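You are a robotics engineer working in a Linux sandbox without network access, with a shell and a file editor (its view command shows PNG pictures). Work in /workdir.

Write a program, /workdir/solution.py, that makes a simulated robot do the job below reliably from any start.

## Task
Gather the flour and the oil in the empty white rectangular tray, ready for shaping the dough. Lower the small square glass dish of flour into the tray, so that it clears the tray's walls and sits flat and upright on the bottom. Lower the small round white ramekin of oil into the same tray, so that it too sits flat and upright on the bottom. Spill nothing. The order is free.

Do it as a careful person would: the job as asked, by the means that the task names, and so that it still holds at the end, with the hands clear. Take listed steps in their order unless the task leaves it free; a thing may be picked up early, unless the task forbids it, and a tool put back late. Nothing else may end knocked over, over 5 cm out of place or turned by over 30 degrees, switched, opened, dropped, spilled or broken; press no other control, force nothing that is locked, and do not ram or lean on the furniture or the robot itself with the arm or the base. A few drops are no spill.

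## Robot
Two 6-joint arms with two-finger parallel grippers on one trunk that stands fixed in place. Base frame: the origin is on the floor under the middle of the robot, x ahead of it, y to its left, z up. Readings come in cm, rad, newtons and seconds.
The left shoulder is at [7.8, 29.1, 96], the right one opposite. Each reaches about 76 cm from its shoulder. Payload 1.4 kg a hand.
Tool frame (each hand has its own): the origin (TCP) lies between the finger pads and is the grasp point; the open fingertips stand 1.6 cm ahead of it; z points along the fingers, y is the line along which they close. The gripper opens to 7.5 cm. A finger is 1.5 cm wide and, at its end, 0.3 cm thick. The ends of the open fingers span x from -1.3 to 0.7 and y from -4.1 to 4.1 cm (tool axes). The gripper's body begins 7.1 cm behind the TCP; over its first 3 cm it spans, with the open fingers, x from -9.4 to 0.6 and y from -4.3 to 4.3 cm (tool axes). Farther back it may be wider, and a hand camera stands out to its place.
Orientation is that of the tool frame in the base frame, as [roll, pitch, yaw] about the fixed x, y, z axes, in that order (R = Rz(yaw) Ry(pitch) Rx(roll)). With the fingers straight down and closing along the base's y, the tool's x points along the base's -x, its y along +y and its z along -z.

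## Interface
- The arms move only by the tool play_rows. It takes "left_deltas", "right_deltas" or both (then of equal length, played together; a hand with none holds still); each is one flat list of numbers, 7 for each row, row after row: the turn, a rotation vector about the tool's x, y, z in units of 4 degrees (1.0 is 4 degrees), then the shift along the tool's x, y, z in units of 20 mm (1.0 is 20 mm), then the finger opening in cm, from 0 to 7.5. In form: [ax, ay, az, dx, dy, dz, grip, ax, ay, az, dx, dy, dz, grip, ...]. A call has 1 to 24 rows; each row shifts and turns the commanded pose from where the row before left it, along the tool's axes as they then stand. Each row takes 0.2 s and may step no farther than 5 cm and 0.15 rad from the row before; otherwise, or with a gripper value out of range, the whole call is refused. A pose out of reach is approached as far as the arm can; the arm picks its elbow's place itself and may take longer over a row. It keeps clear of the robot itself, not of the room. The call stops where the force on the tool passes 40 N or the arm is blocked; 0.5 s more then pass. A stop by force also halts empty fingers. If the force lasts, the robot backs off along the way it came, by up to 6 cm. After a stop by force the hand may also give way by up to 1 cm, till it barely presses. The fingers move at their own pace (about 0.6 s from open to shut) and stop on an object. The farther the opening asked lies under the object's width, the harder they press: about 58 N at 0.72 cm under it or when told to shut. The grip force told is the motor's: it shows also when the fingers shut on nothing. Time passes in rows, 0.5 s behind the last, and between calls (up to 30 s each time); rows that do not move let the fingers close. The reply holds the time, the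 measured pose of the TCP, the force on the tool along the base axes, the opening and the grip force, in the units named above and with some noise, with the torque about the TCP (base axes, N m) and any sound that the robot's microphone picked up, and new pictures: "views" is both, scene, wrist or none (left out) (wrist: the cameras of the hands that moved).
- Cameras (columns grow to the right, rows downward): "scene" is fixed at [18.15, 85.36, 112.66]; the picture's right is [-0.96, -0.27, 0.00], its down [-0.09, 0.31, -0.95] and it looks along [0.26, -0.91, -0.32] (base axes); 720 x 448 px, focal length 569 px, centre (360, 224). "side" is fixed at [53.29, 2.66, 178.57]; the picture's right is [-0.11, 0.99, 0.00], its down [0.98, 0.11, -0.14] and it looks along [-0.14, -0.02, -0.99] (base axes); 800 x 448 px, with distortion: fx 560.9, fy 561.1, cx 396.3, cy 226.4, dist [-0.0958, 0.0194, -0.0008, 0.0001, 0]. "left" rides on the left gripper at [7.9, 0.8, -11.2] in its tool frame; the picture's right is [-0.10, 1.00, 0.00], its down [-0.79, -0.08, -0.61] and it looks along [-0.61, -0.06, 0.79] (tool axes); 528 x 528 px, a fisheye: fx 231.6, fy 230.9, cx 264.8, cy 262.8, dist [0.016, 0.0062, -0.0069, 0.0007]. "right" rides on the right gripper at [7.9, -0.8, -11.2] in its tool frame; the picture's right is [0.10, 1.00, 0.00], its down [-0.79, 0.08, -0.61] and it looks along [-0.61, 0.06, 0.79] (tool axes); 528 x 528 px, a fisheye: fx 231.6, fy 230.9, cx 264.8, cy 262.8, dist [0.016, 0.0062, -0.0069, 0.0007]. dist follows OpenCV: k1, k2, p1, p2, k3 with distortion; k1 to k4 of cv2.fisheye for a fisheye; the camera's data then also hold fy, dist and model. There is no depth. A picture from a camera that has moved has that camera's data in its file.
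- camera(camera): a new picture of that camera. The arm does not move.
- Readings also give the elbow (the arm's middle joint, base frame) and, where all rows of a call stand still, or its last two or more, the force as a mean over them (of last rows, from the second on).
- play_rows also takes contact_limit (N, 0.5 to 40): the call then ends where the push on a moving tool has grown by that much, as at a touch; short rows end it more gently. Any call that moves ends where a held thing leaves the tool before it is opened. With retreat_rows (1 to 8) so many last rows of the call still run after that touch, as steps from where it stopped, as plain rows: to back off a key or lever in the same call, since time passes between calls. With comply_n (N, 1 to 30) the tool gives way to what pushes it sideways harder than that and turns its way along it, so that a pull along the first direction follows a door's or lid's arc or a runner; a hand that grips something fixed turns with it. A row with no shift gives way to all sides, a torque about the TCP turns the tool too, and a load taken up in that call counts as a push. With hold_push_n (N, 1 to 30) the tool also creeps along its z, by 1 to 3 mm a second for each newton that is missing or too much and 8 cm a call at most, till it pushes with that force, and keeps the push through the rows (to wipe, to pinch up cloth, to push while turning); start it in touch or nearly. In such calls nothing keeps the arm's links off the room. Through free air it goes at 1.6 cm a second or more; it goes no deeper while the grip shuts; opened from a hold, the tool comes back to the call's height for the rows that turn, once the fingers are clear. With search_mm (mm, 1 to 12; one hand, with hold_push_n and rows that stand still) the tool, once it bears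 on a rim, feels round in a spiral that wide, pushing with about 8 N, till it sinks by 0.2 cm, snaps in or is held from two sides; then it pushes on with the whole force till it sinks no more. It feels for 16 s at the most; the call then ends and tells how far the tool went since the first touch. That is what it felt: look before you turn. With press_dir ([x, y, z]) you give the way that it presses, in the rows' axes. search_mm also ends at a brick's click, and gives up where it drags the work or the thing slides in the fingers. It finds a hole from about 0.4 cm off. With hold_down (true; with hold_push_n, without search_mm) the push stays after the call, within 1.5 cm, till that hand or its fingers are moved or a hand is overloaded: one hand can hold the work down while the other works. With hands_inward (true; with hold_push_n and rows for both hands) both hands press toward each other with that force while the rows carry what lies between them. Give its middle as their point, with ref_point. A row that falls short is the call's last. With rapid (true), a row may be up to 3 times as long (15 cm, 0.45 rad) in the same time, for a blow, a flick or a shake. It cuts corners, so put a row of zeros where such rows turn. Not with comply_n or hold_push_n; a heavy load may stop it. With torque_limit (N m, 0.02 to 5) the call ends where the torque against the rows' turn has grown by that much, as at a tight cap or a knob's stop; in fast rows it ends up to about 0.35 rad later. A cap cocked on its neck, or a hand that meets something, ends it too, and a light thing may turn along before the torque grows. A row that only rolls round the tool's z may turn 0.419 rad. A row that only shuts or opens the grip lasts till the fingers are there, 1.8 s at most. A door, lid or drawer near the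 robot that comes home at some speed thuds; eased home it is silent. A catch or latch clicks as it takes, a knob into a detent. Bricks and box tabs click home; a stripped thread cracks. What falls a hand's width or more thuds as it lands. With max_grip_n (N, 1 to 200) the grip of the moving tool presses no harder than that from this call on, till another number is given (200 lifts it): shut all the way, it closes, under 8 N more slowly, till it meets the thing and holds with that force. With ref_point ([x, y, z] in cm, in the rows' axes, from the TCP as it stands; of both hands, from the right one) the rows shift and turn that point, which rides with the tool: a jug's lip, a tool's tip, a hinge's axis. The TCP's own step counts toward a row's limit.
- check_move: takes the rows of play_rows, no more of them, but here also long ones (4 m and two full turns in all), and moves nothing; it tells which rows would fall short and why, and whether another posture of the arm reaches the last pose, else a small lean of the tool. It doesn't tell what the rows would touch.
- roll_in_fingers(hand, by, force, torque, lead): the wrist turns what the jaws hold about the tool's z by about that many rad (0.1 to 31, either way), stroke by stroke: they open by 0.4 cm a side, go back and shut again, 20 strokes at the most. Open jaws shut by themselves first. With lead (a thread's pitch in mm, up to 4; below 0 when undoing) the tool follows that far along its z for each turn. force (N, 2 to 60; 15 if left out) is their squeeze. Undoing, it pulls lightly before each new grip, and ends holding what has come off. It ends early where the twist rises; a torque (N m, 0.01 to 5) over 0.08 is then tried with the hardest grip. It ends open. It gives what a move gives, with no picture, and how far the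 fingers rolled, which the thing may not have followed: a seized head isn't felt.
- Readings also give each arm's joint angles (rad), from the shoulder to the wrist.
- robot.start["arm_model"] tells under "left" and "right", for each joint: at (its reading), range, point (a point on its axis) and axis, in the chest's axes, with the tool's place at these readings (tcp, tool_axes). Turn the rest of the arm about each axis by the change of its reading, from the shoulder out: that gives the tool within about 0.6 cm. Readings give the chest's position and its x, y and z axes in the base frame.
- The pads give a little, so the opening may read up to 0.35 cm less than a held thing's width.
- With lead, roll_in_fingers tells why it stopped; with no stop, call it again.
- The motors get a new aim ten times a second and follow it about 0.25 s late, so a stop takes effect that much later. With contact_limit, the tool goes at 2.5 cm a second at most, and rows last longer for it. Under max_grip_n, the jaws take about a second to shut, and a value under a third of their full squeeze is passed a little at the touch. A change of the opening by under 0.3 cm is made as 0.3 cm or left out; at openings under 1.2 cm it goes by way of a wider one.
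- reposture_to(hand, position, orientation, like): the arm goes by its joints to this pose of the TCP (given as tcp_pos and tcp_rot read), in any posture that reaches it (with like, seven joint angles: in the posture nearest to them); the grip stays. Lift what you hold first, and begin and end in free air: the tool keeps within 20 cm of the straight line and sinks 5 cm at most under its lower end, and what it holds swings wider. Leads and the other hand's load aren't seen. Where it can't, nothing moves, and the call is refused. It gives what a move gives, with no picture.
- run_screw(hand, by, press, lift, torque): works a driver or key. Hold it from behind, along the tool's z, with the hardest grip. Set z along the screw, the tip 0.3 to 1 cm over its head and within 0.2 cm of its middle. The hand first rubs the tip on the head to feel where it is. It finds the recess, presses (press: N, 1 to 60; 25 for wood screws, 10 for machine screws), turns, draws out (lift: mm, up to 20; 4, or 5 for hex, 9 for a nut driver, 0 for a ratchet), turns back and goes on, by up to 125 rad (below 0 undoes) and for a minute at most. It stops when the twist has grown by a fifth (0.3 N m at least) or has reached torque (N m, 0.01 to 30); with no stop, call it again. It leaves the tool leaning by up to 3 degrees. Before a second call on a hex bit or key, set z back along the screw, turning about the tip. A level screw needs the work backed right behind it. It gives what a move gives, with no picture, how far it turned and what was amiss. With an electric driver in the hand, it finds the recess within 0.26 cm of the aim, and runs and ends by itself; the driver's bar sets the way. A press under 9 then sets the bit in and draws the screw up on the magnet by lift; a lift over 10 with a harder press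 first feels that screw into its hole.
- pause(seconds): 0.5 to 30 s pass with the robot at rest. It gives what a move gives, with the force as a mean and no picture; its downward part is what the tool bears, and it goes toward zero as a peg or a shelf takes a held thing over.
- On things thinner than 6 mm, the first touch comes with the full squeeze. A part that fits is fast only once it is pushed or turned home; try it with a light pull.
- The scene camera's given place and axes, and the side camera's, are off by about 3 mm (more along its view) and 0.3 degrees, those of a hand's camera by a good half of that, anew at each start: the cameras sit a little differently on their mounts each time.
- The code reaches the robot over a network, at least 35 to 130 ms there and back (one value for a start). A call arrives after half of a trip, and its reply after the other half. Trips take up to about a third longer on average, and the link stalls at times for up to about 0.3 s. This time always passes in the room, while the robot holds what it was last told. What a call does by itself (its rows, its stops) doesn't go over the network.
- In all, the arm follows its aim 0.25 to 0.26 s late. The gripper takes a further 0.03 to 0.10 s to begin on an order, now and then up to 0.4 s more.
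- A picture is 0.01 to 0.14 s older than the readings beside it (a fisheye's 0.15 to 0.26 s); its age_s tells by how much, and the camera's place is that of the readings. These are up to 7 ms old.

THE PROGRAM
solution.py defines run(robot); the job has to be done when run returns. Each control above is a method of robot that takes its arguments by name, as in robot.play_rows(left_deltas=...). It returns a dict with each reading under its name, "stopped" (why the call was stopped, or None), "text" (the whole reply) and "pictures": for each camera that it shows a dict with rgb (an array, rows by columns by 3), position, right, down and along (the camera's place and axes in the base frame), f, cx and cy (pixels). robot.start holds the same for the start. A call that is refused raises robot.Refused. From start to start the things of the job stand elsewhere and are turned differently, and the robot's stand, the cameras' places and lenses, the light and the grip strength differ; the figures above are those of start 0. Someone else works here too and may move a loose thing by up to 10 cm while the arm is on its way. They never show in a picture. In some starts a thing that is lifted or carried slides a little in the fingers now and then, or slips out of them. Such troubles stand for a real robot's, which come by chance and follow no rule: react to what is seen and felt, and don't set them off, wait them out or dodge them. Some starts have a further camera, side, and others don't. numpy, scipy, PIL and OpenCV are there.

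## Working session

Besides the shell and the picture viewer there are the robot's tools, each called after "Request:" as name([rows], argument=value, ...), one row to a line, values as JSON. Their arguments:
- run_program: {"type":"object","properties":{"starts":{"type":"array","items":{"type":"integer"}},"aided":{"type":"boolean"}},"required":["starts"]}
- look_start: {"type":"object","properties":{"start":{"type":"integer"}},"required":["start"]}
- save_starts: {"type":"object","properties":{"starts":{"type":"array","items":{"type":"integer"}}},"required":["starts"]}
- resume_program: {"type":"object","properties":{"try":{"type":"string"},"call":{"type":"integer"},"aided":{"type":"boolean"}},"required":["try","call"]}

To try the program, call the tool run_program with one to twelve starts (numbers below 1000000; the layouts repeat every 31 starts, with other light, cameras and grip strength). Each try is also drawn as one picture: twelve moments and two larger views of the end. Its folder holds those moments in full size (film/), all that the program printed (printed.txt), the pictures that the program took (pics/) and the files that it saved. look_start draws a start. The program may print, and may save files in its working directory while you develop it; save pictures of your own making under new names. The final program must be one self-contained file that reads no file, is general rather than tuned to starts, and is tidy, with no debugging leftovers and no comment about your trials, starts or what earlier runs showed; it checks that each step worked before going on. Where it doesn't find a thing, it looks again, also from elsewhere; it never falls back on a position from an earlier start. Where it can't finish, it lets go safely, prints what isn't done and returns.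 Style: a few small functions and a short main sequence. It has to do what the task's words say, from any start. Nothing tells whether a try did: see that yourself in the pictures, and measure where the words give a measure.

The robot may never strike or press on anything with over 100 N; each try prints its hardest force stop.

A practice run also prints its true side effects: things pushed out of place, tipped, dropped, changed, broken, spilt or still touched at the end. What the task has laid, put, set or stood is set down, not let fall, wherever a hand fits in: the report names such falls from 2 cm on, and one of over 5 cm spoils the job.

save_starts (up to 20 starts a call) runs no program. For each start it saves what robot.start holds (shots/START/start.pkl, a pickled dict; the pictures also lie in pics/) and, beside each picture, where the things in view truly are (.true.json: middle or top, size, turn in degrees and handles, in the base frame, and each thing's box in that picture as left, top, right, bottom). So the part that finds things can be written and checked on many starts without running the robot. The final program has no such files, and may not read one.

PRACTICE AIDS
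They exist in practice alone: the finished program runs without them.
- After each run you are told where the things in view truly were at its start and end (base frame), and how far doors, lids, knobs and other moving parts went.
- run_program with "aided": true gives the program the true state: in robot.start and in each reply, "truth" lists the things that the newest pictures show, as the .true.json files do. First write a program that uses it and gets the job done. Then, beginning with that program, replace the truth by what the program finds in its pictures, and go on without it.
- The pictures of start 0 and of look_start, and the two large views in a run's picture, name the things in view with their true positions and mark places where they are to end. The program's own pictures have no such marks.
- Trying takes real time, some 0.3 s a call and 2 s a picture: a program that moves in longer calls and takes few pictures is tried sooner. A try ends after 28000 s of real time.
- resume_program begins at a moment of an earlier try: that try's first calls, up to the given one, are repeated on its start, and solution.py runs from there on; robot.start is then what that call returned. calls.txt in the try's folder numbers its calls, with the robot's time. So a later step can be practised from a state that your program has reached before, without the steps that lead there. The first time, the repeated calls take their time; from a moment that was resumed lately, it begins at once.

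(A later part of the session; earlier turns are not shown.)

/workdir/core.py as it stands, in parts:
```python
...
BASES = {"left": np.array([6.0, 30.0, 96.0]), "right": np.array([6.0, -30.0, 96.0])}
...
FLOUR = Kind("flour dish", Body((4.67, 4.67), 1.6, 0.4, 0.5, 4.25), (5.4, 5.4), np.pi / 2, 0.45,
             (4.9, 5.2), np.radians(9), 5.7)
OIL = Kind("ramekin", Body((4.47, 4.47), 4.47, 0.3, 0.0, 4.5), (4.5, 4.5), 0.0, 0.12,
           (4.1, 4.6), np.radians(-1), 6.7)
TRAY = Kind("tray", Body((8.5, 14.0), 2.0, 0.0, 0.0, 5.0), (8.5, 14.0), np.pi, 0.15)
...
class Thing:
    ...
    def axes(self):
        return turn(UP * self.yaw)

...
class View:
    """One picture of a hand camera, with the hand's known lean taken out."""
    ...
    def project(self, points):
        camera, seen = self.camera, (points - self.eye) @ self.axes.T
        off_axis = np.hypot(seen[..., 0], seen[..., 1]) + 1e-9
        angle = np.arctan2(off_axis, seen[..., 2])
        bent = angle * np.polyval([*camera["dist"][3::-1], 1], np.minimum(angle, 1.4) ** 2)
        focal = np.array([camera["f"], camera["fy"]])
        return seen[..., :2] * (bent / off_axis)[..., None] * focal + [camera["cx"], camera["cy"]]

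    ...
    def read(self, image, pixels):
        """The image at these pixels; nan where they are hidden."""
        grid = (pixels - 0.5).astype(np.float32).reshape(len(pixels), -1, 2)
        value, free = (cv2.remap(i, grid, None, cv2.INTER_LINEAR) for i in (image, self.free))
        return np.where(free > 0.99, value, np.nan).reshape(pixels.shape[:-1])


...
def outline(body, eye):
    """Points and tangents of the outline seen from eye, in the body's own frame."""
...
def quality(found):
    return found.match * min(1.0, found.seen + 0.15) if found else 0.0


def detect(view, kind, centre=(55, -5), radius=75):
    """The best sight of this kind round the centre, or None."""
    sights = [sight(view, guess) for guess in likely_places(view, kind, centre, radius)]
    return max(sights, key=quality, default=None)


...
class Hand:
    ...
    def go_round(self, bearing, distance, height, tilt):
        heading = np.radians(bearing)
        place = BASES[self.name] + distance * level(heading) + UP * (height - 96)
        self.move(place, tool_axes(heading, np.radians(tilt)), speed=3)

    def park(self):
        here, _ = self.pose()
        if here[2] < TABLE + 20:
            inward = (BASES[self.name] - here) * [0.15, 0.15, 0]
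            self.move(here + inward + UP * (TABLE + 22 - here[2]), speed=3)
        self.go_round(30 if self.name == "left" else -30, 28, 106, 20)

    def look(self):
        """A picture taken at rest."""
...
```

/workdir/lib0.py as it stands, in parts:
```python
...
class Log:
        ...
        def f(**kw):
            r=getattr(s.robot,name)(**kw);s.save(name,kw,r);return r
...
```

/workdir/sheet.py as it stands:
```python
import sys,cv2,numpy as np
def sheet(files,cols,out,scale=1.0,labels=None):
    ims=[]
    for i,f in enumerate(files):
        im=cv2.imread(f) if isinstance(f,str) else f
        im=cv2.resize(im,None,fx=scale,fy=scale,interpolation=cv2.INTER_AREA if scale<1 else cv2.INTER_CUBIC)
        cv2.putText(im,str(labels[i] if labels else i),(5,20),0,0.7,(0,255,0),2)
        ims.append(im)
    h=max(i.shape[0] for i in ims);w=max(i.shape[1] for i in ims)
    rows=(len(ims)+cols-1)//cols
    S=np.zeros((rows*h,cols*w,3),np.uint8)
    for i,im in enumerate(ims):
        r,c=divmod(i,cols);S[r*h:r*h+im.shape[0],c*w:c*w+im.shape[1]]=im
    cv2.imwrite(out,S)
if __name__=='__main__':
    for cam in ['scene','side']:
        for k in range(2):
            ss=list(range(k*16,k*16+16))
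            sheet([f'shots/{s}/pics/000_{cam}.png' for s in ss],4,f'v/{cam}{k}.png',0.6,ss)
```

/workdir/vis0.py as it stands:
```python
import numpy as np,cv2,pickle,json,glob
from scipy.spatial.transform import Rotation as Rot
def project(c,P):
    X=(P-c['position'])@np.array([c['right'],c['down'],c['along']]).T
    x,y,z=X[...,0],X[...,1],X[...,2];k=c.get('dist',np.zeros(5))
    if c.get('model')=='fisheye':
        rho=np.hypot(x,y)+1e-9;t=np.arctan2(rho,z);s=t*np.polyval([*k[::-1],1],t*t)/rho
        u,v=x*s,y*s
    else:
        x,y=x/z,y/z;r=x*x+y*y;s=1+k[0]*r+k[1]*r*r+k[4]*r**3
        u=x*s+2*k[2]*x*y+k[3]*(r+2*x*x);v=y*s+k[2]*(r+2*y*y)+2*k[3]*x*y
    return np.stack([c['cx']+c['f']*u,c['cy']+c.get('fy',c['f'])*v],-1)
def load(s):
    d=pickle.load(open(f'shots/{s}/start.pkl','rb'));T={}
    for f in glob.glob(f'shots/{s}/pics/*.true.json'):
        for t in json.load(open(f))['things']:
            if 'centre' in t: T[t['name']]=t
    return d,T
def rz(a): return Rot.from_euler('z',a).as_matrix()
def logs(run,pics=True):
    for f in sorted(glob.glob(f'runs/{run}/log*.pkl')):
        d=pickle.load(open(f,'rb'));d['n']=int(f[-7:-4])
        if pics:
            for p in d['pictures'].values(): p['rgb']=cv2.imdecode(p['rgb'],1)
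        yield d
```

```bash
cd /workdir && sed -n 318,400p core.py; ls runs/005_start4 runs/005_start6 runs/005_start10 | head -100 | tr '\n' ' '; cat e3.py
```

```text
        if self.reading["stopped"]:
            raise Trouble(self.reading["stopped"])

    def grip(self, opening):
        self.jaws = opening
        self.play(np.zeros((3, 6)))

    def step(self, shift, twist=np.zeros(3), speed=1.0):
        """Shift and turn the commanded pose along the base axes, easing in and out."""
        count = min(24, int(max(np.linalg.norm(shift) / speed, np.linalg.norm(twist) / 0.04 / speed)) + 2)
        shares = np.minimum(np.minimum(np.arange(1, count + 1), np.arange(count, 0, -1)), 2.0)
        rows = []
        for share in shares / shares.sum():
            rows.append([*(self.aim.T @ twist * share / np.radians(4)), *(self.aim.T @ shift * share / 2)])
            self.aim = turn(twist * share) @ self.aim
        self.play(rows)

    def move(self, tcp, axes=None, speed=1.0, within=None):
        """Go straight to a pose; with within, go on correcting the soft joints' lag twice at most."""
        axes = self.pose()[1] if axes is None else axes
        for attempt in range(3 if within else 1):
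            here, now = self.pose()
            shift, twist = tcp - here, turn_of(axes @ now.T)
            if attempt and np.linalg.norm(shift) < within and np.linalg.norm(twist) < 0.035:
                return
            legs = 1 + int(max(np.linalg.norm(shift) / 80, np.linalg.norm(twist) / 3))
            for _ in range(legs):
                self.step(shift / legs, twist / legs, speed)

    def go_round(self, bearing, distance, height, tilt):
        heading = np.radians(bearing)
        place = BASES[self.name] + distance * level(heading) + UP * (height - 96)
        self.move(place, tool_axes(heading, np.radians(tilt)), speed=3)

    def park(self):
        here, _ = self.pose()
        if here[2] < TABLE + 20:
            inward = (BASES[self.name] - here) * [0.15, 0.15, 0]
            self.move(here + inward + UP * (TABLE + 22 - here[2]), speed=3)
        self.go_round(30 if self.name == "left" else -30, 28, 106, 20)

    def look(self):
        """A picture taken at rest."""
        for _ in range(3):
            before = self.pose()[0]
            self.play(np.zeros((1, 6)), views="wrist")
            if np.linalg.norm(self.pose()[0] - before) < 0.4:
                break
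        return View(self)

    def learn_lean(self, found):
        """The clean outlines of the tray and the ramekin show which way is up."""
        if found.thing.kind is not FLOUR:
            self.lean = self.read_axes().T @ found.lean @ self.pose()[1]


# ---------------------------------------------------------------- planning

def grip_pose(kind, place, side, tilt, heading):
    """The tool's pose on a dish's wall; the dish lies to this side of the heading."""
    side, tilt, heading = np.broadcast_arrays(side, tilt, heading)
    (radius, rim), ahead = kind.wall, level(heading)
    depth = np.interp(tilt, [0.7, 1.05], [2.1, 1.6])
    height = rim - depth + 1.6 * np.cos(tilt) + 0.7 * np.sin(tilt)
    back = np.interp(tilt, [0.7, 1.05], [0.5, 0.9])
    tcp = place - (side * radius)[..., None] * np.cross(UP, ahead) - back[..., None] * ahead
    return tcp + height[..., None] * UP, tool_axes(heading, tilt, side * kind.hang)


def headings_for(thing):
    return thing.yaw + np.arange(4) * np.pi / 2 if thing.kind.period else HEADINGS


def strain(name, thing, others, rise):
    """How awkward each grip on a thing is, by side, tilt and heading; inf where it can't be had."""
    side, tilt, heading = np.meshgrid([1, -1], TILTS, headings_for(thing), indexing="ij")
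    tcp, axes = grip_pose(thing.kind, thing.place * [1, 1, 0] + UP * TABLE, side, tilt, heading)
    stretch, pitch, roll = posture(name, tcp + UP * rise, axes)
    camera, finger = tcp + axes @ CAMERA, tcp - 2.2 * side[..., None] * axes[..., 1]
    cost = ((tilt - 0.35) / 0.3) ** 2 + (roll / 0.7) ** 2 + (stretch - 49).clip(0) ** 2
    barred = (stretch > 51.3) | (abs(pitch) > 1.45) | (abs(roll) > 1.6)
    barred |= (camera[..., 0] < 20) & (camera[..., 2] < 91)
    for other in others:
runs/005_start10: calls.txt film film.png log000.pkl log001.pkl log002.pkl log003.pkl log004.pkl log005.pkl log006.pkl log007.pkl log008.pkl log009.pkl log010.pkl log011.pkl log012.pkl log013.pkl log014.pkl log015.pkl log016.pkl log017.pkl log018.pkl log019.pkl log020.pkl log021.pkl log022.pkl pics printed.txt solution.py  runs/005_start4: calls.txt film film.png log000.pkl log001.pkl log002.pkl log003.pkl log004.pkl log005.pkl log006.pkl log007.pkl log008.pkl log009.pkl log010.pkl log011.pkl log012.pkl log013.pkl log014.pkl log015.pkl log016.pkl log017.pkl log018.pkl log019.pkl log020.pkl log021.pkl log022.pkl log023.pkl log024.pkl log025.pkl log026.pkl log027.pkl log028.pkl log029.pkl log030.pkl log031.pkl log032.pkl log033.pkl log034.pkl log035.pkl log036.pkl log037.pkl log038.pkl log039.pkl log040.pkl log041.pkl pics printed.txt solution.py  runs/005_start6: calls.txt film film.png log000.pkl log001.pkl log002.pkl log003.pkl log004.pkl log005.pkl log006.pkl log007.pkl log008.pkl log009.pkl log010.pkl log011.pkl log012.pkl log013.pkl log014.pkl def pick(T,name):
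    c=np.array(T[name]['centre']);best=None
    flour=name=='flour tub'
    for hand in ['left','right']:
      for yaw in (np.radians(T[name]['yaw']+np.arange(4)*90) if flour else np.radians(np.arange(0,360,10))):
        for side in(1,-1):
          for tl in range(20,66,2):
            R=frame(yaw,np.radians(tl));p=c-side*R[:,1]*(4.95 if flour else 4.15);p[2]=80.5 if flour else 80.0
            q,D=ik(hand,p+[0,0,3],R)
            if D<51 and abs(q[5])<1.6 and abs(q[3])<1.45:
                cost=tl+10*abs(q[5])+0.1*D
                if best is None or cost<best[0]:best=(cost,hand,p,R,side,tl,yaw)
                break
    return best
def run(robot):
    robot=Log(robot);T=truth(robot.start)
    A={h:Arm(robot,h) for h in('left','right')}
    def polar(h,az,d,z,tl):
        s=1 if h=='left' else -1;az=np.radians(az)
        return np.array([6+d*np.cos(az),30*s+d*np.sin(az),z]),frame(az,np.radians(tl))
    robot.tag='survey'
    A['right'].go(*polar('right',-30,35,110,25),step=4,views='wrist',tag='survey')
    A['left'].go(*polar('left',-25,35,110,25),step=4,views='wrist',tag='survey')
    A['left'].go(*polar('left',15,30,105,15),step=4,views='wrist',tag='survey')
    A['right'].go(*polar('right',20,42,112,30),step=4,views='wrist',tag='survey')
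    A['right'].go(*polar('right',-15,30,105,15),step=4,tag='park')
    for name in['flour tub','oil dish']:
        _,hand,p,R,side,tl,yaw=pick(T,name);a=A[hand];print(name,hand,p,side,tl,np.degrees(yaw))
        back=-np.array([np.cos(yaw),np.sin(yaw),0])
        def tr(): t=truth(a.r).get(name,{});print('   ==>',[t.get(k) for k in('centre','yaw','tilt','foot_top_z')])
        robot.tag=name+' look';a.go(p+[0,0,12]+back*2,R,grip=3,step=4,views='wrist',tag='look')
        reach(a,p+[0,0,4],tag=name+' hover',views='wrist')
        reach(a,p,tag=name+' down',step=1,views='wrist',n=1)
        robot.tag=name+' shut';a.go(grip=0,hold=4,views='wrist',tag='shut');tr()
        robot.tag=name+' lift';a.go(a.p+[0,0,7],step=.7,views='both',tag='lift');tr()
        a.go(hold=15,views='wrist',tag='hold');tr()
        f=-back
        a.go(R=Rot.from_rotvec(f*side*np.radians(10)).as_matrix()@R,turn=0.03,views='both',tag='roll');tr()
        reach(a,p+[0,0,0.3],tag=name+' lower',step=.7,views='wrist',n=1);tr()
        robot.tag=name+' open';a.go(grip=2.5,hold=3,views='wrist',tag='open');tr()
        a.go(a.p+[0,0,8],views='wrist',tag='up');tr()
        a.go(*polar(hand,15 if hand=='left' else -15,30,105,15),step=4,tag='park')
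```

```bash
cd /workdir && sed -n 296,322p core.py; cat > tdet.py <<'EOF'
import core,time,sys
from core import *
from vis0 import logs,load
from sheet import sheet
np.set_printoptions(precision=1,suppress=True,linewidth=200)
NAMES={FLOUR:'flour tub',OIL:'oil dish',TRAY:'dough tray'}
class R: pass
def mkhand(d,name):
    r=R();r.start=d;return Hand(r,name)
def draw(view,kind,thing,lean,im):
    # thing in corrected frame -> view frame
    place=view.tcp+lean.T@(thing.place-view.tcp);axes=lean.T@thing.axes
    pts=outline(kind.body,axes.T@(view.eye-place))[0]
    for u in view.project(place+pts@axes.T): cv2.circle(im,tuple(int(x) for x in u),1,{FLOUR:(0,255,0),OIL:(255,0,255),TRAY:(255,0,0)}[kind],-1)
if __name__=='__main__':
  ims=[];lab=[]
  for s in(0,4,6,10):
    T=load(s)[1]
    for d in logs(f'005_start{s}'):
        if d.get('tag')!='survey':continue
        for n in d['pictures']:
            if n not in BASES: continue
            v=View(mkhand(d,n));im=d['pictures'][n]['rgb'][:340,:,::-1].copy();out=[]
            for k in NAMES:
                t0=time.time();f=detect(v,k);t=T[NAMES[k]]
                if f:
                    out.append('%s q%.2f m%.2f e%s %.1fs'%(k.name[0],quality(f),f.match,(f.thing.place-t['centre'])[:2],time.time()-t0));draw(v,k,f.thing,f.lean,im)
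                else: out.append(k.name[0]+' none')
            print(s,d['n'],n,' | '.join(out));ims.append(im);lab.append(f"{s}.{d['n']}")
  sheet(ims,4,'v/a.png',0.9,lab)
EOF
python tdet.py
```

```text
class Hand:
    def __init__(self, robot, name):
        self.robot, self.name, self.reading = robot, name, robot.start
        self.lean = np.eye(3)           # from the tool's axes as read to the true ones
        self.aim = self.read_axes()     # the commanded axes, along which rows are given
        self.jaws = 7.5
        self.load = None                # the held dish's kind, place and axes in the tool frame

    def read_axes(self):
        return Rotation.from_euler("xyz", self.reading[self.name + "_tcp_rot"]).as_matrix()

    def pose(self):
        return np.array(self.reading[self.name + "_tcp_pos"]), self.read_axes() @ self.lean

    def width(self):
        return self.reading[self.name + "_grip_width"]

    def play(self, rows, **options):
        flat = [float(v) for row in rows for v in (*row, self.jaws)]
        self.reading = self.robot.play_rows(**{self.name + "_deltas": flat}, **options)
        if self.reading["stopped"] or np.linalg.norm(turn_of(self.aim.T @ self.read_axes())) > 0.15:
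            self.aim = self.read_axes()
        if self.reading["stopped"]:
            raise Trouble(self.reading["stopped"])

    def grip(self, opening):
        self.jaws = opening
0 1 right f q0.47 m0.59 e[38.3  3.2] 0.1s | r q0.90 m0.90 e[-0.3 -1.8] 0.1s | t q0.49 m0.49 e[  6.9 -86.9] 0.1s
0 2 left f q0.84 m0.84 e[ 0.5 -0.7] 0.2s | r q0.95 m0.99 e[-1.1 -1.7] 0.1s | t q0.91 m0.91 e[ 1.1 -1.8] 0.2s
0 3 left f q0.95 m0.95 e[-1.   0.8] 0.2s | r q0.37 m0.37 e[-0.8 34. ] 0.1s | t q0.92 m0.92 e[-0.2  0.3] 0.1s
0 4 right f q0.91 m0.91 e[-0.2 -1.2] 0.2s | r q0.98 m0.98 e[-0.9  1.4] 0.1s | t q0.86 m0.86 e[-0.5  1. ] 0.2s
4 1 right f q0.95 m0.95 e[ 1.2 -2.6] 0.2s | r q0.66 m0.66 e[ 0.6 -2.2] 0.1s | t q0.45 m0.45 e[ 37.5 -92. ] 0.1s
4 2 left f q0.97 m0.97 e[0.4 0.9] 0.3s | r q0.76 m0.96 e[0.4 0.5] 0.1s | t q0.90 m0.99 e[-0.5  0.9] 0.2s
4 3 left f q0.97 m0.97 e[1.1 0.8] 0.2s | r q0.71 m0.71 e[23.7 78.9] 0.1s | t q0.98 m0.98 e[1.6 0.2] 0.1s
4 4 right f q0.56 m0.56 e[0.3 2.7] 0.2s | r q0.98 m0.98 e[-0.1  2.7] 0.1s | t q0.85 m0.98 e[0.4 1.7] 0.2s
6 1 right f q0.94 m0.94 e[ 0.8 -1.5] 0.1s | r q0.87 m0.87 e[-0.2 -0.6] 0.1s | t q0.53 m0.53 e[38.9 -0.3] 0.1s
6 2 left f q0.85 m0.85 e[1.9 2.5] 0.2s | r none | t q0.95 m0.95 e[2.2 1.2] 0.2s
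6 3 left f q0.65 m0.65 e[16.7 46.8] 0.2s | r none | t q0.68 m0.68 e[ 35.  -23.5] 0.2s
6 4 right f q0.48 m0.48 e[-4.  27.2] 0.2s | r none | t q0.85 m0.99 e[0.8 0.3] 0.2s
10 1 right f q0.52 m0.52 e[ 18.9 -53.7] 0.2s | r none | t q0.54 m0.58 e[ 51.6 -63.3] 0.1s
10 2 left f q0.95 m0.95 e[0.5 0.2] 0.3s | r q0.99 m0.99 e[0.6 0.6] 0.1s | t q0.86 m0.98 e[ 0.7 -1. ] 0.2s
10 3 left f q0.97 m0.97 e[25.6 -4.4] 0.2s | r none | t q0.95 m0.99 e[1.4 0.8] 0.1s
10 4 right f q0.96 m0.96 e[-1.8 -1.7] 0.2s | r q0.61 m0.61 e[-2.2 -0.6] 0.1s | t q0.65 m0.93 e[-1.9  0.7] 0.2s
```

View /workdir/v/a.png

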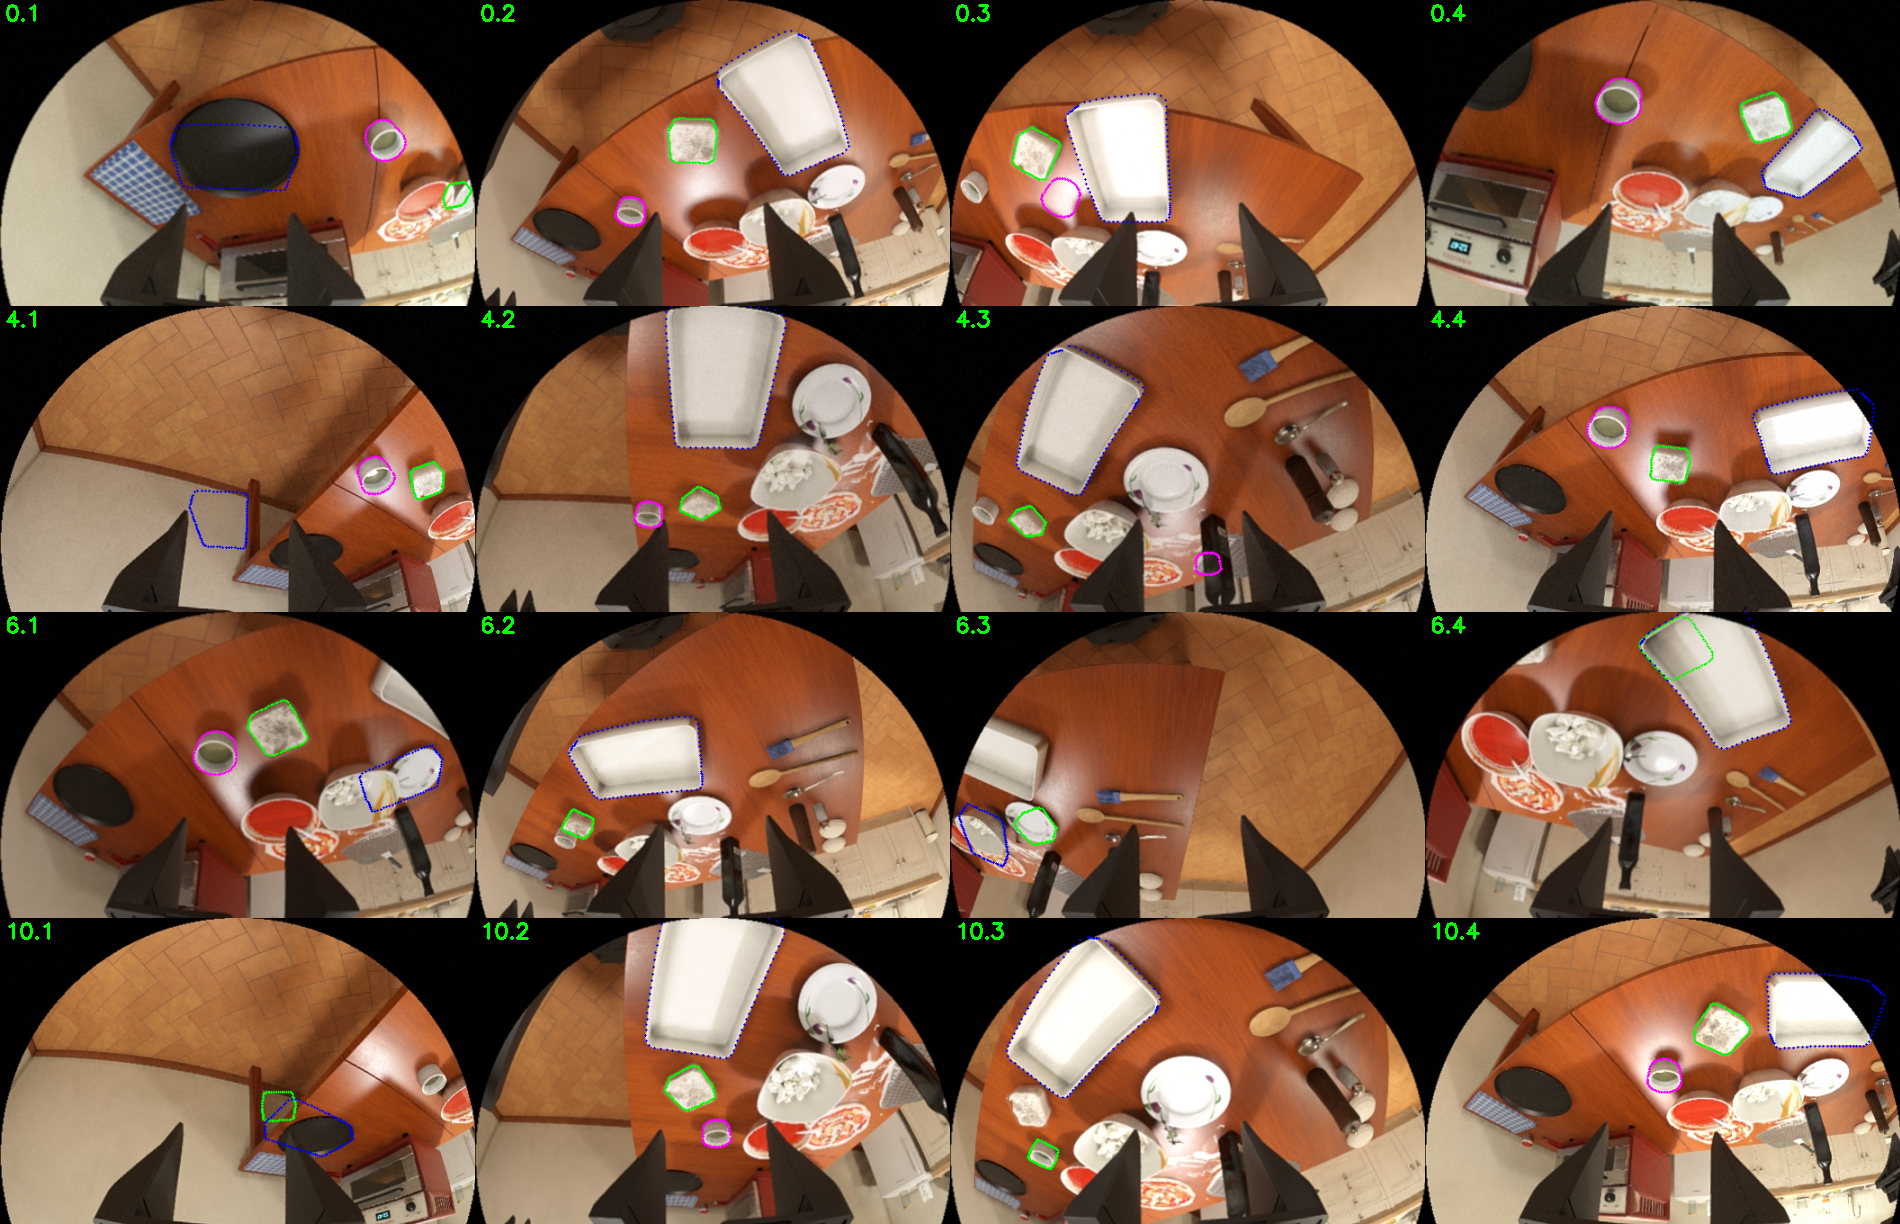

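```bash
cd /workdir && cat > harness.py <<'EOF'


import pickle as _pickle, traceback as _tb
_run = run


class _Log:
    def __init__(s, robot):
        s.robot = robot; s.Refused = robot.Refused; s.n = 0; s.save('start', {}, robot.start)
        s.start = {k: v for k, v in robot.start.items() if k != 'truth'}
    def save(s, name, kw, r):
        d = dict(r); d['call'] = name; d['kw'] = kw
        d['tag'] = '/'.join(f.name for f in _tb.extract_stack() if f.filename.endswith('solution.py') and f.name not in ('run', 'f', 'save', 'play', 'step', 'stow', '<module>'))
        d['pictures'] = {k: {**p, 'rgb': cv2.imencode('.png', p['rgb'])[1]} for k, p in (r.get('pictures') or {}).items()}
        _pickle.dump(d, open('log%03d.pkl' % s.n, 'wb')); s.n += 1
    def __getattr__(s, name):
        def f(**kw):
            r = getattr(s.robot, name)(**kw); s.save(name, kw, r)
            return {k: v for k, v in r.items() if k != 'truth'}
        return f


def run(robot):
    _run(_Log(robot))
EOF
python - <<'EOF'
s=open('core.py').read()
s+='''    hand = job.hands[0]
    tray = job.things[TRAY]
    bearing = np.arctan2(*(tray.place - BASES["left"])[1::-1])
    distance = np.linalg.norm((tray.place - BASES["left"])[:2])
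    for d, z, t in ((2, 104, 20), (2, 95, 25)):
        hand.go_round(np.degrees(bearing), distance + d, z, t)
        hand.look()
    hand.park()
'''
open('solution.py','w').write(s+open('harness.py').read())
EOF
```

```text
(no output)
```

Request:
run_program(starts=[0,3,6], aided=true)

```text
start 0: the program crashed; ended at 144 s after 79 calls; force stops 0; side effects: oil dish is still touched; picture: runs/006_start0/film.png
truly, at the start (base frame, cm): flour tub middle [47.2, 6.8, 78.6], turned -31.0 degrees; dough tray top [49.1, 27.7, 76.4], turned 101.0 degrees; oil dish middle [58.7, -22.1, 78.3], turned 6.0 degrees; dough tray middle [49.1, 27.7, 78.5], turned 101.0 degrees
truly, at the end (base frame, cm): flour tub middle [55.4, 28.9, 79.0], turned 10.0 degrees; dough tray top [49.1, 27.7, 76.4], turned 101.0 degrees; oil dish middle [38.8, 26.5, 86.0], turned 42.0 degrees; dough tray middle [49.1, 27.7, 78.5], turned 101.0 degrees; mozzarella piece middle [73.2, 15.5, 79.4], turned -80.0 degrees; mozzarella piece middle [74.9, 18.5, 79.0], turned -100.0 degrees; mozzarella piece middle [73.4, 13.1, 79.5], turned -87.0 degrees; pizza pan middle [54.0, -58.0, 76.9], turned -90.0 degrees; mozzarella piece middle [75.3, 15.8, 79.1], turned -92.0 degrees; mozzarella piece middle [74.7, 13.9, 77.8], turned -88.0 degrees; mozzarella piece middle [76.3, 16.5, 77.8], turned -104.0 degrees; flowered plate middle [78.6, 36.7, 76.9], turned -90.0 degrees; mozzarella piece middle [74.7, 11.5, 78.4], turned -98.0 degrees; mozzarella crumb middle [77.7, 18.7, 76.9], turned -88.0 degrees; mozzarella piece middle [77.1, 13.7, 80.1], turned -56.0 degrees; square bowl middle [78.4, 16.5, 80.4], turned -90.0 degrees
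truly, parts that move: oven power switch turns from 0 (shut) to 90 (open) degrees: 0 at the start, 0 to 0 on the way, 0 at the end; oven door turns from 0 (shut) to 88 (open) degrees: 0 at the start, 0 to 0 on the way, 0 at the end
Traceback (most recent call last):
  File "solution.py", line 683, in run
    _run(_Log(robot))
    ~~~~^^^^^^^^^^^^^
  File "solution.py", line 651, in run
    job.stow(kind)
    ~~~~~~~~^^^^^^
  File "solution.py", line 637, in stow
    goal = self.carry(kind, plan)
  File "solution.py", line 610, in carry
    raise Trouble("the tray is no longer in sight")
<run_path>.Trouble: the tray is no longer in sight

start 3: the program crashed; ended at 40 s after 19 calls; force stops 0; side effects: none; picture: runs/006_start3/film.png
truly, at the start (base frame, cm): flour tub middle [48.5, 3.3, 78.6], turned -28.0 degrees; dough tray top [33.4, 21.8, 76.4], turned 37.0 degrees; oil dish middle [63.8, -17.7, 78.3], turned 56.0 degrees; dough tray middle [33.4, 21.8, 78.5], turned 37.0 degrees; mozzarella piece middle [58.4, 23.9, 79.4], turned -35.0 degrees; mozzarella piece middle [60.3, 22.3, 79.5], turned -42.0 degrees; mozzarella piece middle [57.5, 27.2, 79.0], turned -55.0 degrees; mozzarella piece middle [59.8, 25.5, 79.1], turned -47.0 degrees; mozzarella piece middle [60.6, 23.8, 77.8], turned -43.0 degrees; mozzarella piece middle [62.4, 22.1, 78.4], turned -53.0 degrees; mozzarella piece middle [62.5, 25.3, 80.1], turned -11.0 degrees; mozzarella piece middle [59.9, 26.7, 77.8], turned -59.0 degrees
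truly, at the end (base frame, cm): flour tub middle [47.4, 2.3, 78.6], turned -19.0 degrees; dough tray top [33.4, 21.8, 76.4], turned 37.0 degrees; oil dish middle [63.8, -17.7, 78.3], turned 56.0 degrees; dough tray middle [33.4, 21.8, 78.5], turned 37.0 degrees; mozzarella piece middle [60.3, 22.3, 79.5], turned -42.0 degrees; mozzarella piece middle [58.4, 23.9, 79.4], turned -35.0 degrees; mozzarella piece middle [62.4, 22.1, 78.4], turned -53.0 degrees; mozzarella piece middle [60.6, 23.8, 77.8], turned -43.0 degrees; mozzarella piece middle [64.0, 22.8, 80.5], turned -44.0 degrees; mozzarella piece middle [59.8, 25.5, 79.1], turned -47.0 degrees; mozzarella piece middle [62.5, 25.3, 80.1], turned -11.0 degrees; mozzarella piece middle [57.5, 27.2, 79.0], turned -55.0 degrees; mozzarella piece middle [64.6, 23.8, 78.5], turned -50.0 degrees; mozzarella piece middle [59.9, 26.7, 77.8], turned -59.0 degrees; mozzarella piece middle [63.0, 25.8, 78.6], turned -39.0 degrees; mozzarella piece middle [66.2, 24.0, 79.8], turned -46.0 degrees
Traceback (most recent call last):
  File "solution.py", line 683, in run
    _run(_Log(robot))
    ~~~~^^^^^^^^^^^^^
  File "solution.py", line 651, in run
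    job.stow(kind)
    ~~~~~~~~^^^^^^
  File "solution.py", line 637, in stow
    goal = self.carry(kind, plan)
  File "solution.py", line 593, in carry
    self.bring(hand, dish.place + UP * LOW, dish.yaw, within=1.0, speed=0.7)
    ~~~~~~~~~~^^^^^^^^^^^^^^^^^^^^^^^^^^^^^^^^^^^^^^^^^^^^^^^^^^^^^^^^^^^^^^
  File "solution.py", line 569, in bring
    hand.move(start + share * (tcp - start), turn(share * twist) @ start_axes, speed,
    ~~~~~~~~~^^^^^^^^^^^^^^^^^^^^^^^^^^^^^^^^^^^^^^^^^^^^^^^^^^^^^^^^^^^^^^^^^^^^^^^^
  File "solution.py", line 345, in move
    self.step(shift / legs, twist / legs, speed)
    ~~~~~~~~~^^^^^^^^^^^^^^^^^^^^^^^^^^^^^^^^^^^
  File "solution.py", line 333, in step
    self.play(rows)
    ~~~~~~~~~^^^^^^
  File "solution.py", line 319, in play
    raise Trouble(self.reading["stopped"])
<run_path>.Trouble: stopped in row 3 (left hand): the held thing left the tool; the commanded pose is now the measured one

start 6: the program crashed; ended at 103 s after 62 calls; force stops 0; side effects: oil dish is still touched; picture: runs/006_start6/film.png
truly, at the start (base frame, cm): flour tub middle [46.5, -43.8, 78.6], turned 12.0 degrees; dough tray top [42.1, -7.4, 76.4], turned 152.0 degrees; oil dish middle [47.7, -57.9, 78.3], turned -20.0 degrees; dough tray middle [42.1, -7.4, 78.5], turned 152.0 degrees; mozzarella piece middle [63.4, -31.9, 79.5], turned -87.0 degrees; mozzarella piece middle [63.2, -29.4, 79.4], turned -80.0 degrees; mozzarella piece middle [64.7, -33.5, 78.4], turned -98.0 degrees; mozzarella piece middle [66.4, -34.2, 80.5], turned -89.0 degrees; mozzarella piece middle [64.7, -31.1, 77.8], turned -88.0 degrees; mozzarella piece middle [65.3, -29.2, 79.1], turned -92.0 degrees; mozzarella piece middle [67.1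, -31.3, 80.1], turned -56.0 degrees; mozzarella piece middle [64.9, -26.4, 79.0], turned -100.0 degrees; mozzarella piece middle [67.5, -33.9, 78.5], turned -95.0 degrees; mozzarella piece middle [68.8, -34.8, 79.8], turned -91.0 degrees; mozzarella piece middle [67.8, -31.3, 78.6], turned -84.0 degrees; mozzarella piece middle [66.3, -28.5, 77.8], turned -104.0 degrees
truly, at the end (base frame, cm): flour tub middle [45.7, -2.3, 79.0], turned 62.0 degrees; dough tray top [42.1, -7.4, 76.4], turned 152.0 degrees; oil dish middle [38.4, -12.6, 86.2], turned 17.0 degrees; dough tray middle [42.1, -7.4, 78.5], turned 152.0 degrees; mozzarella piece middle [63.2, -29.4, 79.4], turned -80.0 degrees; mozzarella piece middle [64.9, -26.4, 79.0], turned -100.0 degrees; mozzarella piece middle [63.4, -31.9, 79.5], turned -87.0 degrees; mozzarella piece middle [65.3, -29.2, 79.1], turned -92.0 degrees; mozzarella piece middle [64.7, -31.1, 77.8], turned -88.0 degrees; mozzarella piece middle [66.3, -28.5, 77.8], turned -104.0 degrees; mozzarella crumb middle [68.9, -22.4, 77.3], turned -75.0 degrees; mozzarella crumb middle [67.7, -26.3, 76.9], turned -88.0 degrees; mozzarella piece middle [64.7, -33.5, 78.4], turned -98.0 degrees; mozzarella piece middle [67.1, -31.3, 80.1], turned -56.0 degrees; flowered plate middle [68.6, -8.2, 76.9], turned -90.0 degrees; square bowl middle [68.4, -28.5, 80.4], turned -90.0 degrees
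Traceback (most recent call last):
  File "solution.py", line 683, in run
    _run(_Log(robot))
    ~~~~^^^^^^^^^^^^^
  File "solution.py", line 651, in run
    job.stow(kind)
    ~~~~~~~~^^^^^^
  File "solution.py", line 637, in stow
    goal = self.carry(kind, plan)
  File "solution.py", line 610, in carry
    raise Trouble("the tray is no longer in sight")
<run_path>.Trouble: the tray is no longer in sight
```

```bash
cd /workdir && cat > tl.py <<'EOF'
import sys
from vis0 import *
from sheet import sheet
np.set_printoptions(precision=1,suppress=True,linewidth=220)
run=sys.argv[1];a=int(sys.argv[2]) if len(sys.argv)>2 else 0;b=int(sys.argv[3]) if len(sys.argv)>3 else 999
ims=[];lab=[]
for d in logs(run):
    if not a<=d['n']<=b: continue
    kw=d['kw'];h='left' if 'left_deltas' in kw else 'right'
    R=Rot.from_euler('xyz',d[h+'_tcp_rot']).as_matrix()
    tr=''
    for t in d.get('truth') or []:
        if t['name'] in('flour tub','oil dish') and 'centre' in t: tr+=' %s%s y%.0f t%.0f'%(t['name'][0],np.array(t['centre']),t['yaw'],t.get('tilt',0))
    note=[k for k in d if 'reach' in k]
    print(d['n'],'%.0f'%d['clock'],d['tag'][-34:],h[0],np.array(d[h+'_tcp_pos']),'t%.0f'%np.degrees(np.arccos(-R[2,2])),'w%.2f'%d[h+'_grip_width'],'Fz%.0f'%d[h+'_ft_force'][2],tr,(d['stopped'] or '')[:70],'OOR' if note else '',d.get('sound',''))
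    for n,p in d['pictures'].items():
        if d['n'] and n in('left','right'): ims.append(p['rgb'][:340,:,::-1].copy());lab.append(f"{d['n']} {d['tag'].split('/')[-2] if '/' in d['tag'] else ''}")
if ims: sheet(ims,4,'v/a.png',0.9,lab)
EOF
python tl.py 006_start3; cat runs/006_start3/calls.txt | tail -3; python - <<'EOF'
import pickle
d=pickle.load(open('/workdir/runs/006_start3/log019.pkl','rb'));print(d['text']);print(d.keys())
EOF
```

```text
0 0 __init__ r [ 31.2 -11.6  96.9] t1 w7.49 Fz-0  f[48.5  3.3 78.6] y-28 t0 o[ 63.8 -17.7  78.3] y56 t0   
1 3 park/go_round/move l [ 29.9  43.8 105.8] t20 w7.49 Fz-5  f[48.5  3.3 78.6] y-28 t0 o[ 63.8 -17.7  78.3] y56 t0   
2 6 park/go_round/move r [ 30.  -43.9 105.9] t19 w7.49 Fz-4  f[48.5  3.3 78.6] y-28 t0 o[ 63.8 -17.7  78.3] y56 t0   
3 9 survey/go_round/move l [ 30.8  18.9 110.1] t21 w7.49 Fz2  f[48.5  3.3 78.6] y-28 t0 o[ 63.8 -17.7  78.3] y56 t0   
4 10 survey/look l [ 30.8  18.9 110.1] t20 w7.49 Fz-0  f[48.5  3.3 78.6] y-28 t0 o[ 63.8 -17.7  78.3] y56 t0   
5 13 survey/park/go_round/move l [ 29.9  43.6 106. ] t19 w7.49 Fz-3  f[48.5  3.3 78.6] y-28 t0 o[ 63.8 -17.7  78.3] y56 t0   
6 16 survey/go_round/move r [ 43.8 -16.6 110.4] t26 w7.49 Fz-6  f[48.5  3.3 78.6] y-28 t0 o[ 63.8 -17.7  78.3] y56 t0   
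7 17 survey/look r [ 43.8 -16.6 110.4] t26 w7.49 Fz-4  f[48.5  3.3 78.6] y-28 t0 o[ 63.8 -17.7  78.3] y56 t0   
8 20 survey/park/go_round/move r [ 30.3 -43.8 105.7] t19 w7.49 Fz3  f[48.5  3.3 78.6] y-28 t0 o[ 63.8 -17.7  78.3] y56 t0   
9 25 approach/move l [41.9  1.5 92.3] t24 w3.18 Fz-3  f[48.5  3.3 78.6] y-28 t0 o[ 63.8 -17.7  78.3] y56 t0   
10 26 approach/look l [41.9  1.5 92.3] t24 w3.18 Fz-1  f[48.5  3.3 78.6] y-28 t0 o[ 63.8 -17.7  78.3] y56 t0   
11 28 take/move l [44.2 -0.9 85.3] t22 w3.18 Fz-0  f[48.5  3.3 78.6] y-28 t0 o[ 63.8 -17.7  78.3] y56 t0   
12 29 take/look l [44.3 -0.9 85.3] t22 w3.18 Fz0  f[48.5  3.3 78.6] y-28 t0 o[ 63.8 -17.7  78.3] y56 t0   
13 30 take/move l [44.9 -1.2 83.1] t23 w3.18 Fz1  f[48.5  3.3 78.6] y-28 t0 o[ 63.8 -17.7  78.3] y56 t0   
14 32 take/move l [44.8 -0.9 80.7] t23 w3.18 Fz1  f[48.5  3.3 78.6] y-28 t0 o[ 63.8 -17.7  78.3] y56 t0   
15 33 take/look l [44.8 -0.9 80.7] t23 w3.18 Fz1  f[48.5  3.3 78.6] y-28 t0 o[ 63.8 -17.7  78.3] y56 t0   
16 34 take/grip l [45.  -0.7 80.7] t23 w0.70 Fz1  f[48.1  3.2 78.6] y-23 t0 o[ 63.8 -17.7  78.3] y56 t0   
17 36 carry/bring/move l [43.8 -0.6 81.5] t20 w0.70 Fz-4  f[46.7  3.3 79. ] y-23 t4 o[ 63.8 -17.7  78.3] y56 t0   
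18 38 carry/bring/move l [44.3 -0.9 82.8] t21 w0.70 Fz-6  f[47.3  2.9 80.3] y-23 t2 o[ 63.8 -17.7  78.3] y56 t0   
19 40 carry/bring/move l [45.4 -1.1 84.5] t24 w0.00 Fz0  f[47.4  2.3 78.6] y-19 t0 o[ 63.8 -17.7  78.3] y56 t0 stopped in row 3 (left hand): the held thing left the tool; the comman  
17 36.2 s play_rows
18 37.8 s play_rows
19 39.6 s play_rows
clock: 39.6
left_tcp_pos: [45.37, -1.06, 84.49]
left_tcp_rot: [2.962, 0.387, 2.718]
left_ft_force: [0.5, 0.5, 0.4]
left_wrist_torque: [0.03, 0.04, 0.0]
left_grip_width: 0.0
left_grip_force: 38.1
left_joint angles: [0.737, 0.853, 0.0, 1.157, 0.813, 1.859, 0.302]
left_elbow: [22.19, 15.29, 113.42]
right_tcp_pos: [30.26, -43.81, 105.71]
right_tcp_rot: [-3.138, 0.33, 2.627]
right_ft_force: [0.5, 0.0, -0.1]
right_wrist_torque: [-0.03, 0.01, 0.0]
right_grip_width: 7.49
right_grip_force: 0.0
right_joint angles: [-0.515, -0.068, 0.0, 1.576, 1.304, 1.574, 0.0]
right_elbow: [6.2, -30.11, 122.29]
left joints allow a turn about the tool's z of: [2.443, -1.745]
chest position: [0.02, 0.01, 96.01]
chest axes: [[1.0, 0.0, 0.0], [0.0, 1.0, 0.0], [0.0, 0.0, 1.0]]
stopped in row 3 (left hand): the held thing left the tool; the commanded pose is now the measured one
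dict_keys(['stopped', 'text', 'clock', 'left_tcp_pos', 'left_tcp_rot', 'left_ft_force', 'left_wrist_torque', 'left_grip_width', 'left_grip_force', 'left_joint angles', 'left_elbow', 'right_tcp_pos', 'right_tcp_rot', 'right_ft_force', 'right_wrist_torque', 'right_grip_width', 'right_grip_force', 'right_joint angles', 'right_elbow', "left joints allow a turn about the tool's z of", 'chest position', 'chest axes', 'stopped in row 3 (left hand)', 'truth', 'pictures', 'call', 'kw', 'tag'])
```

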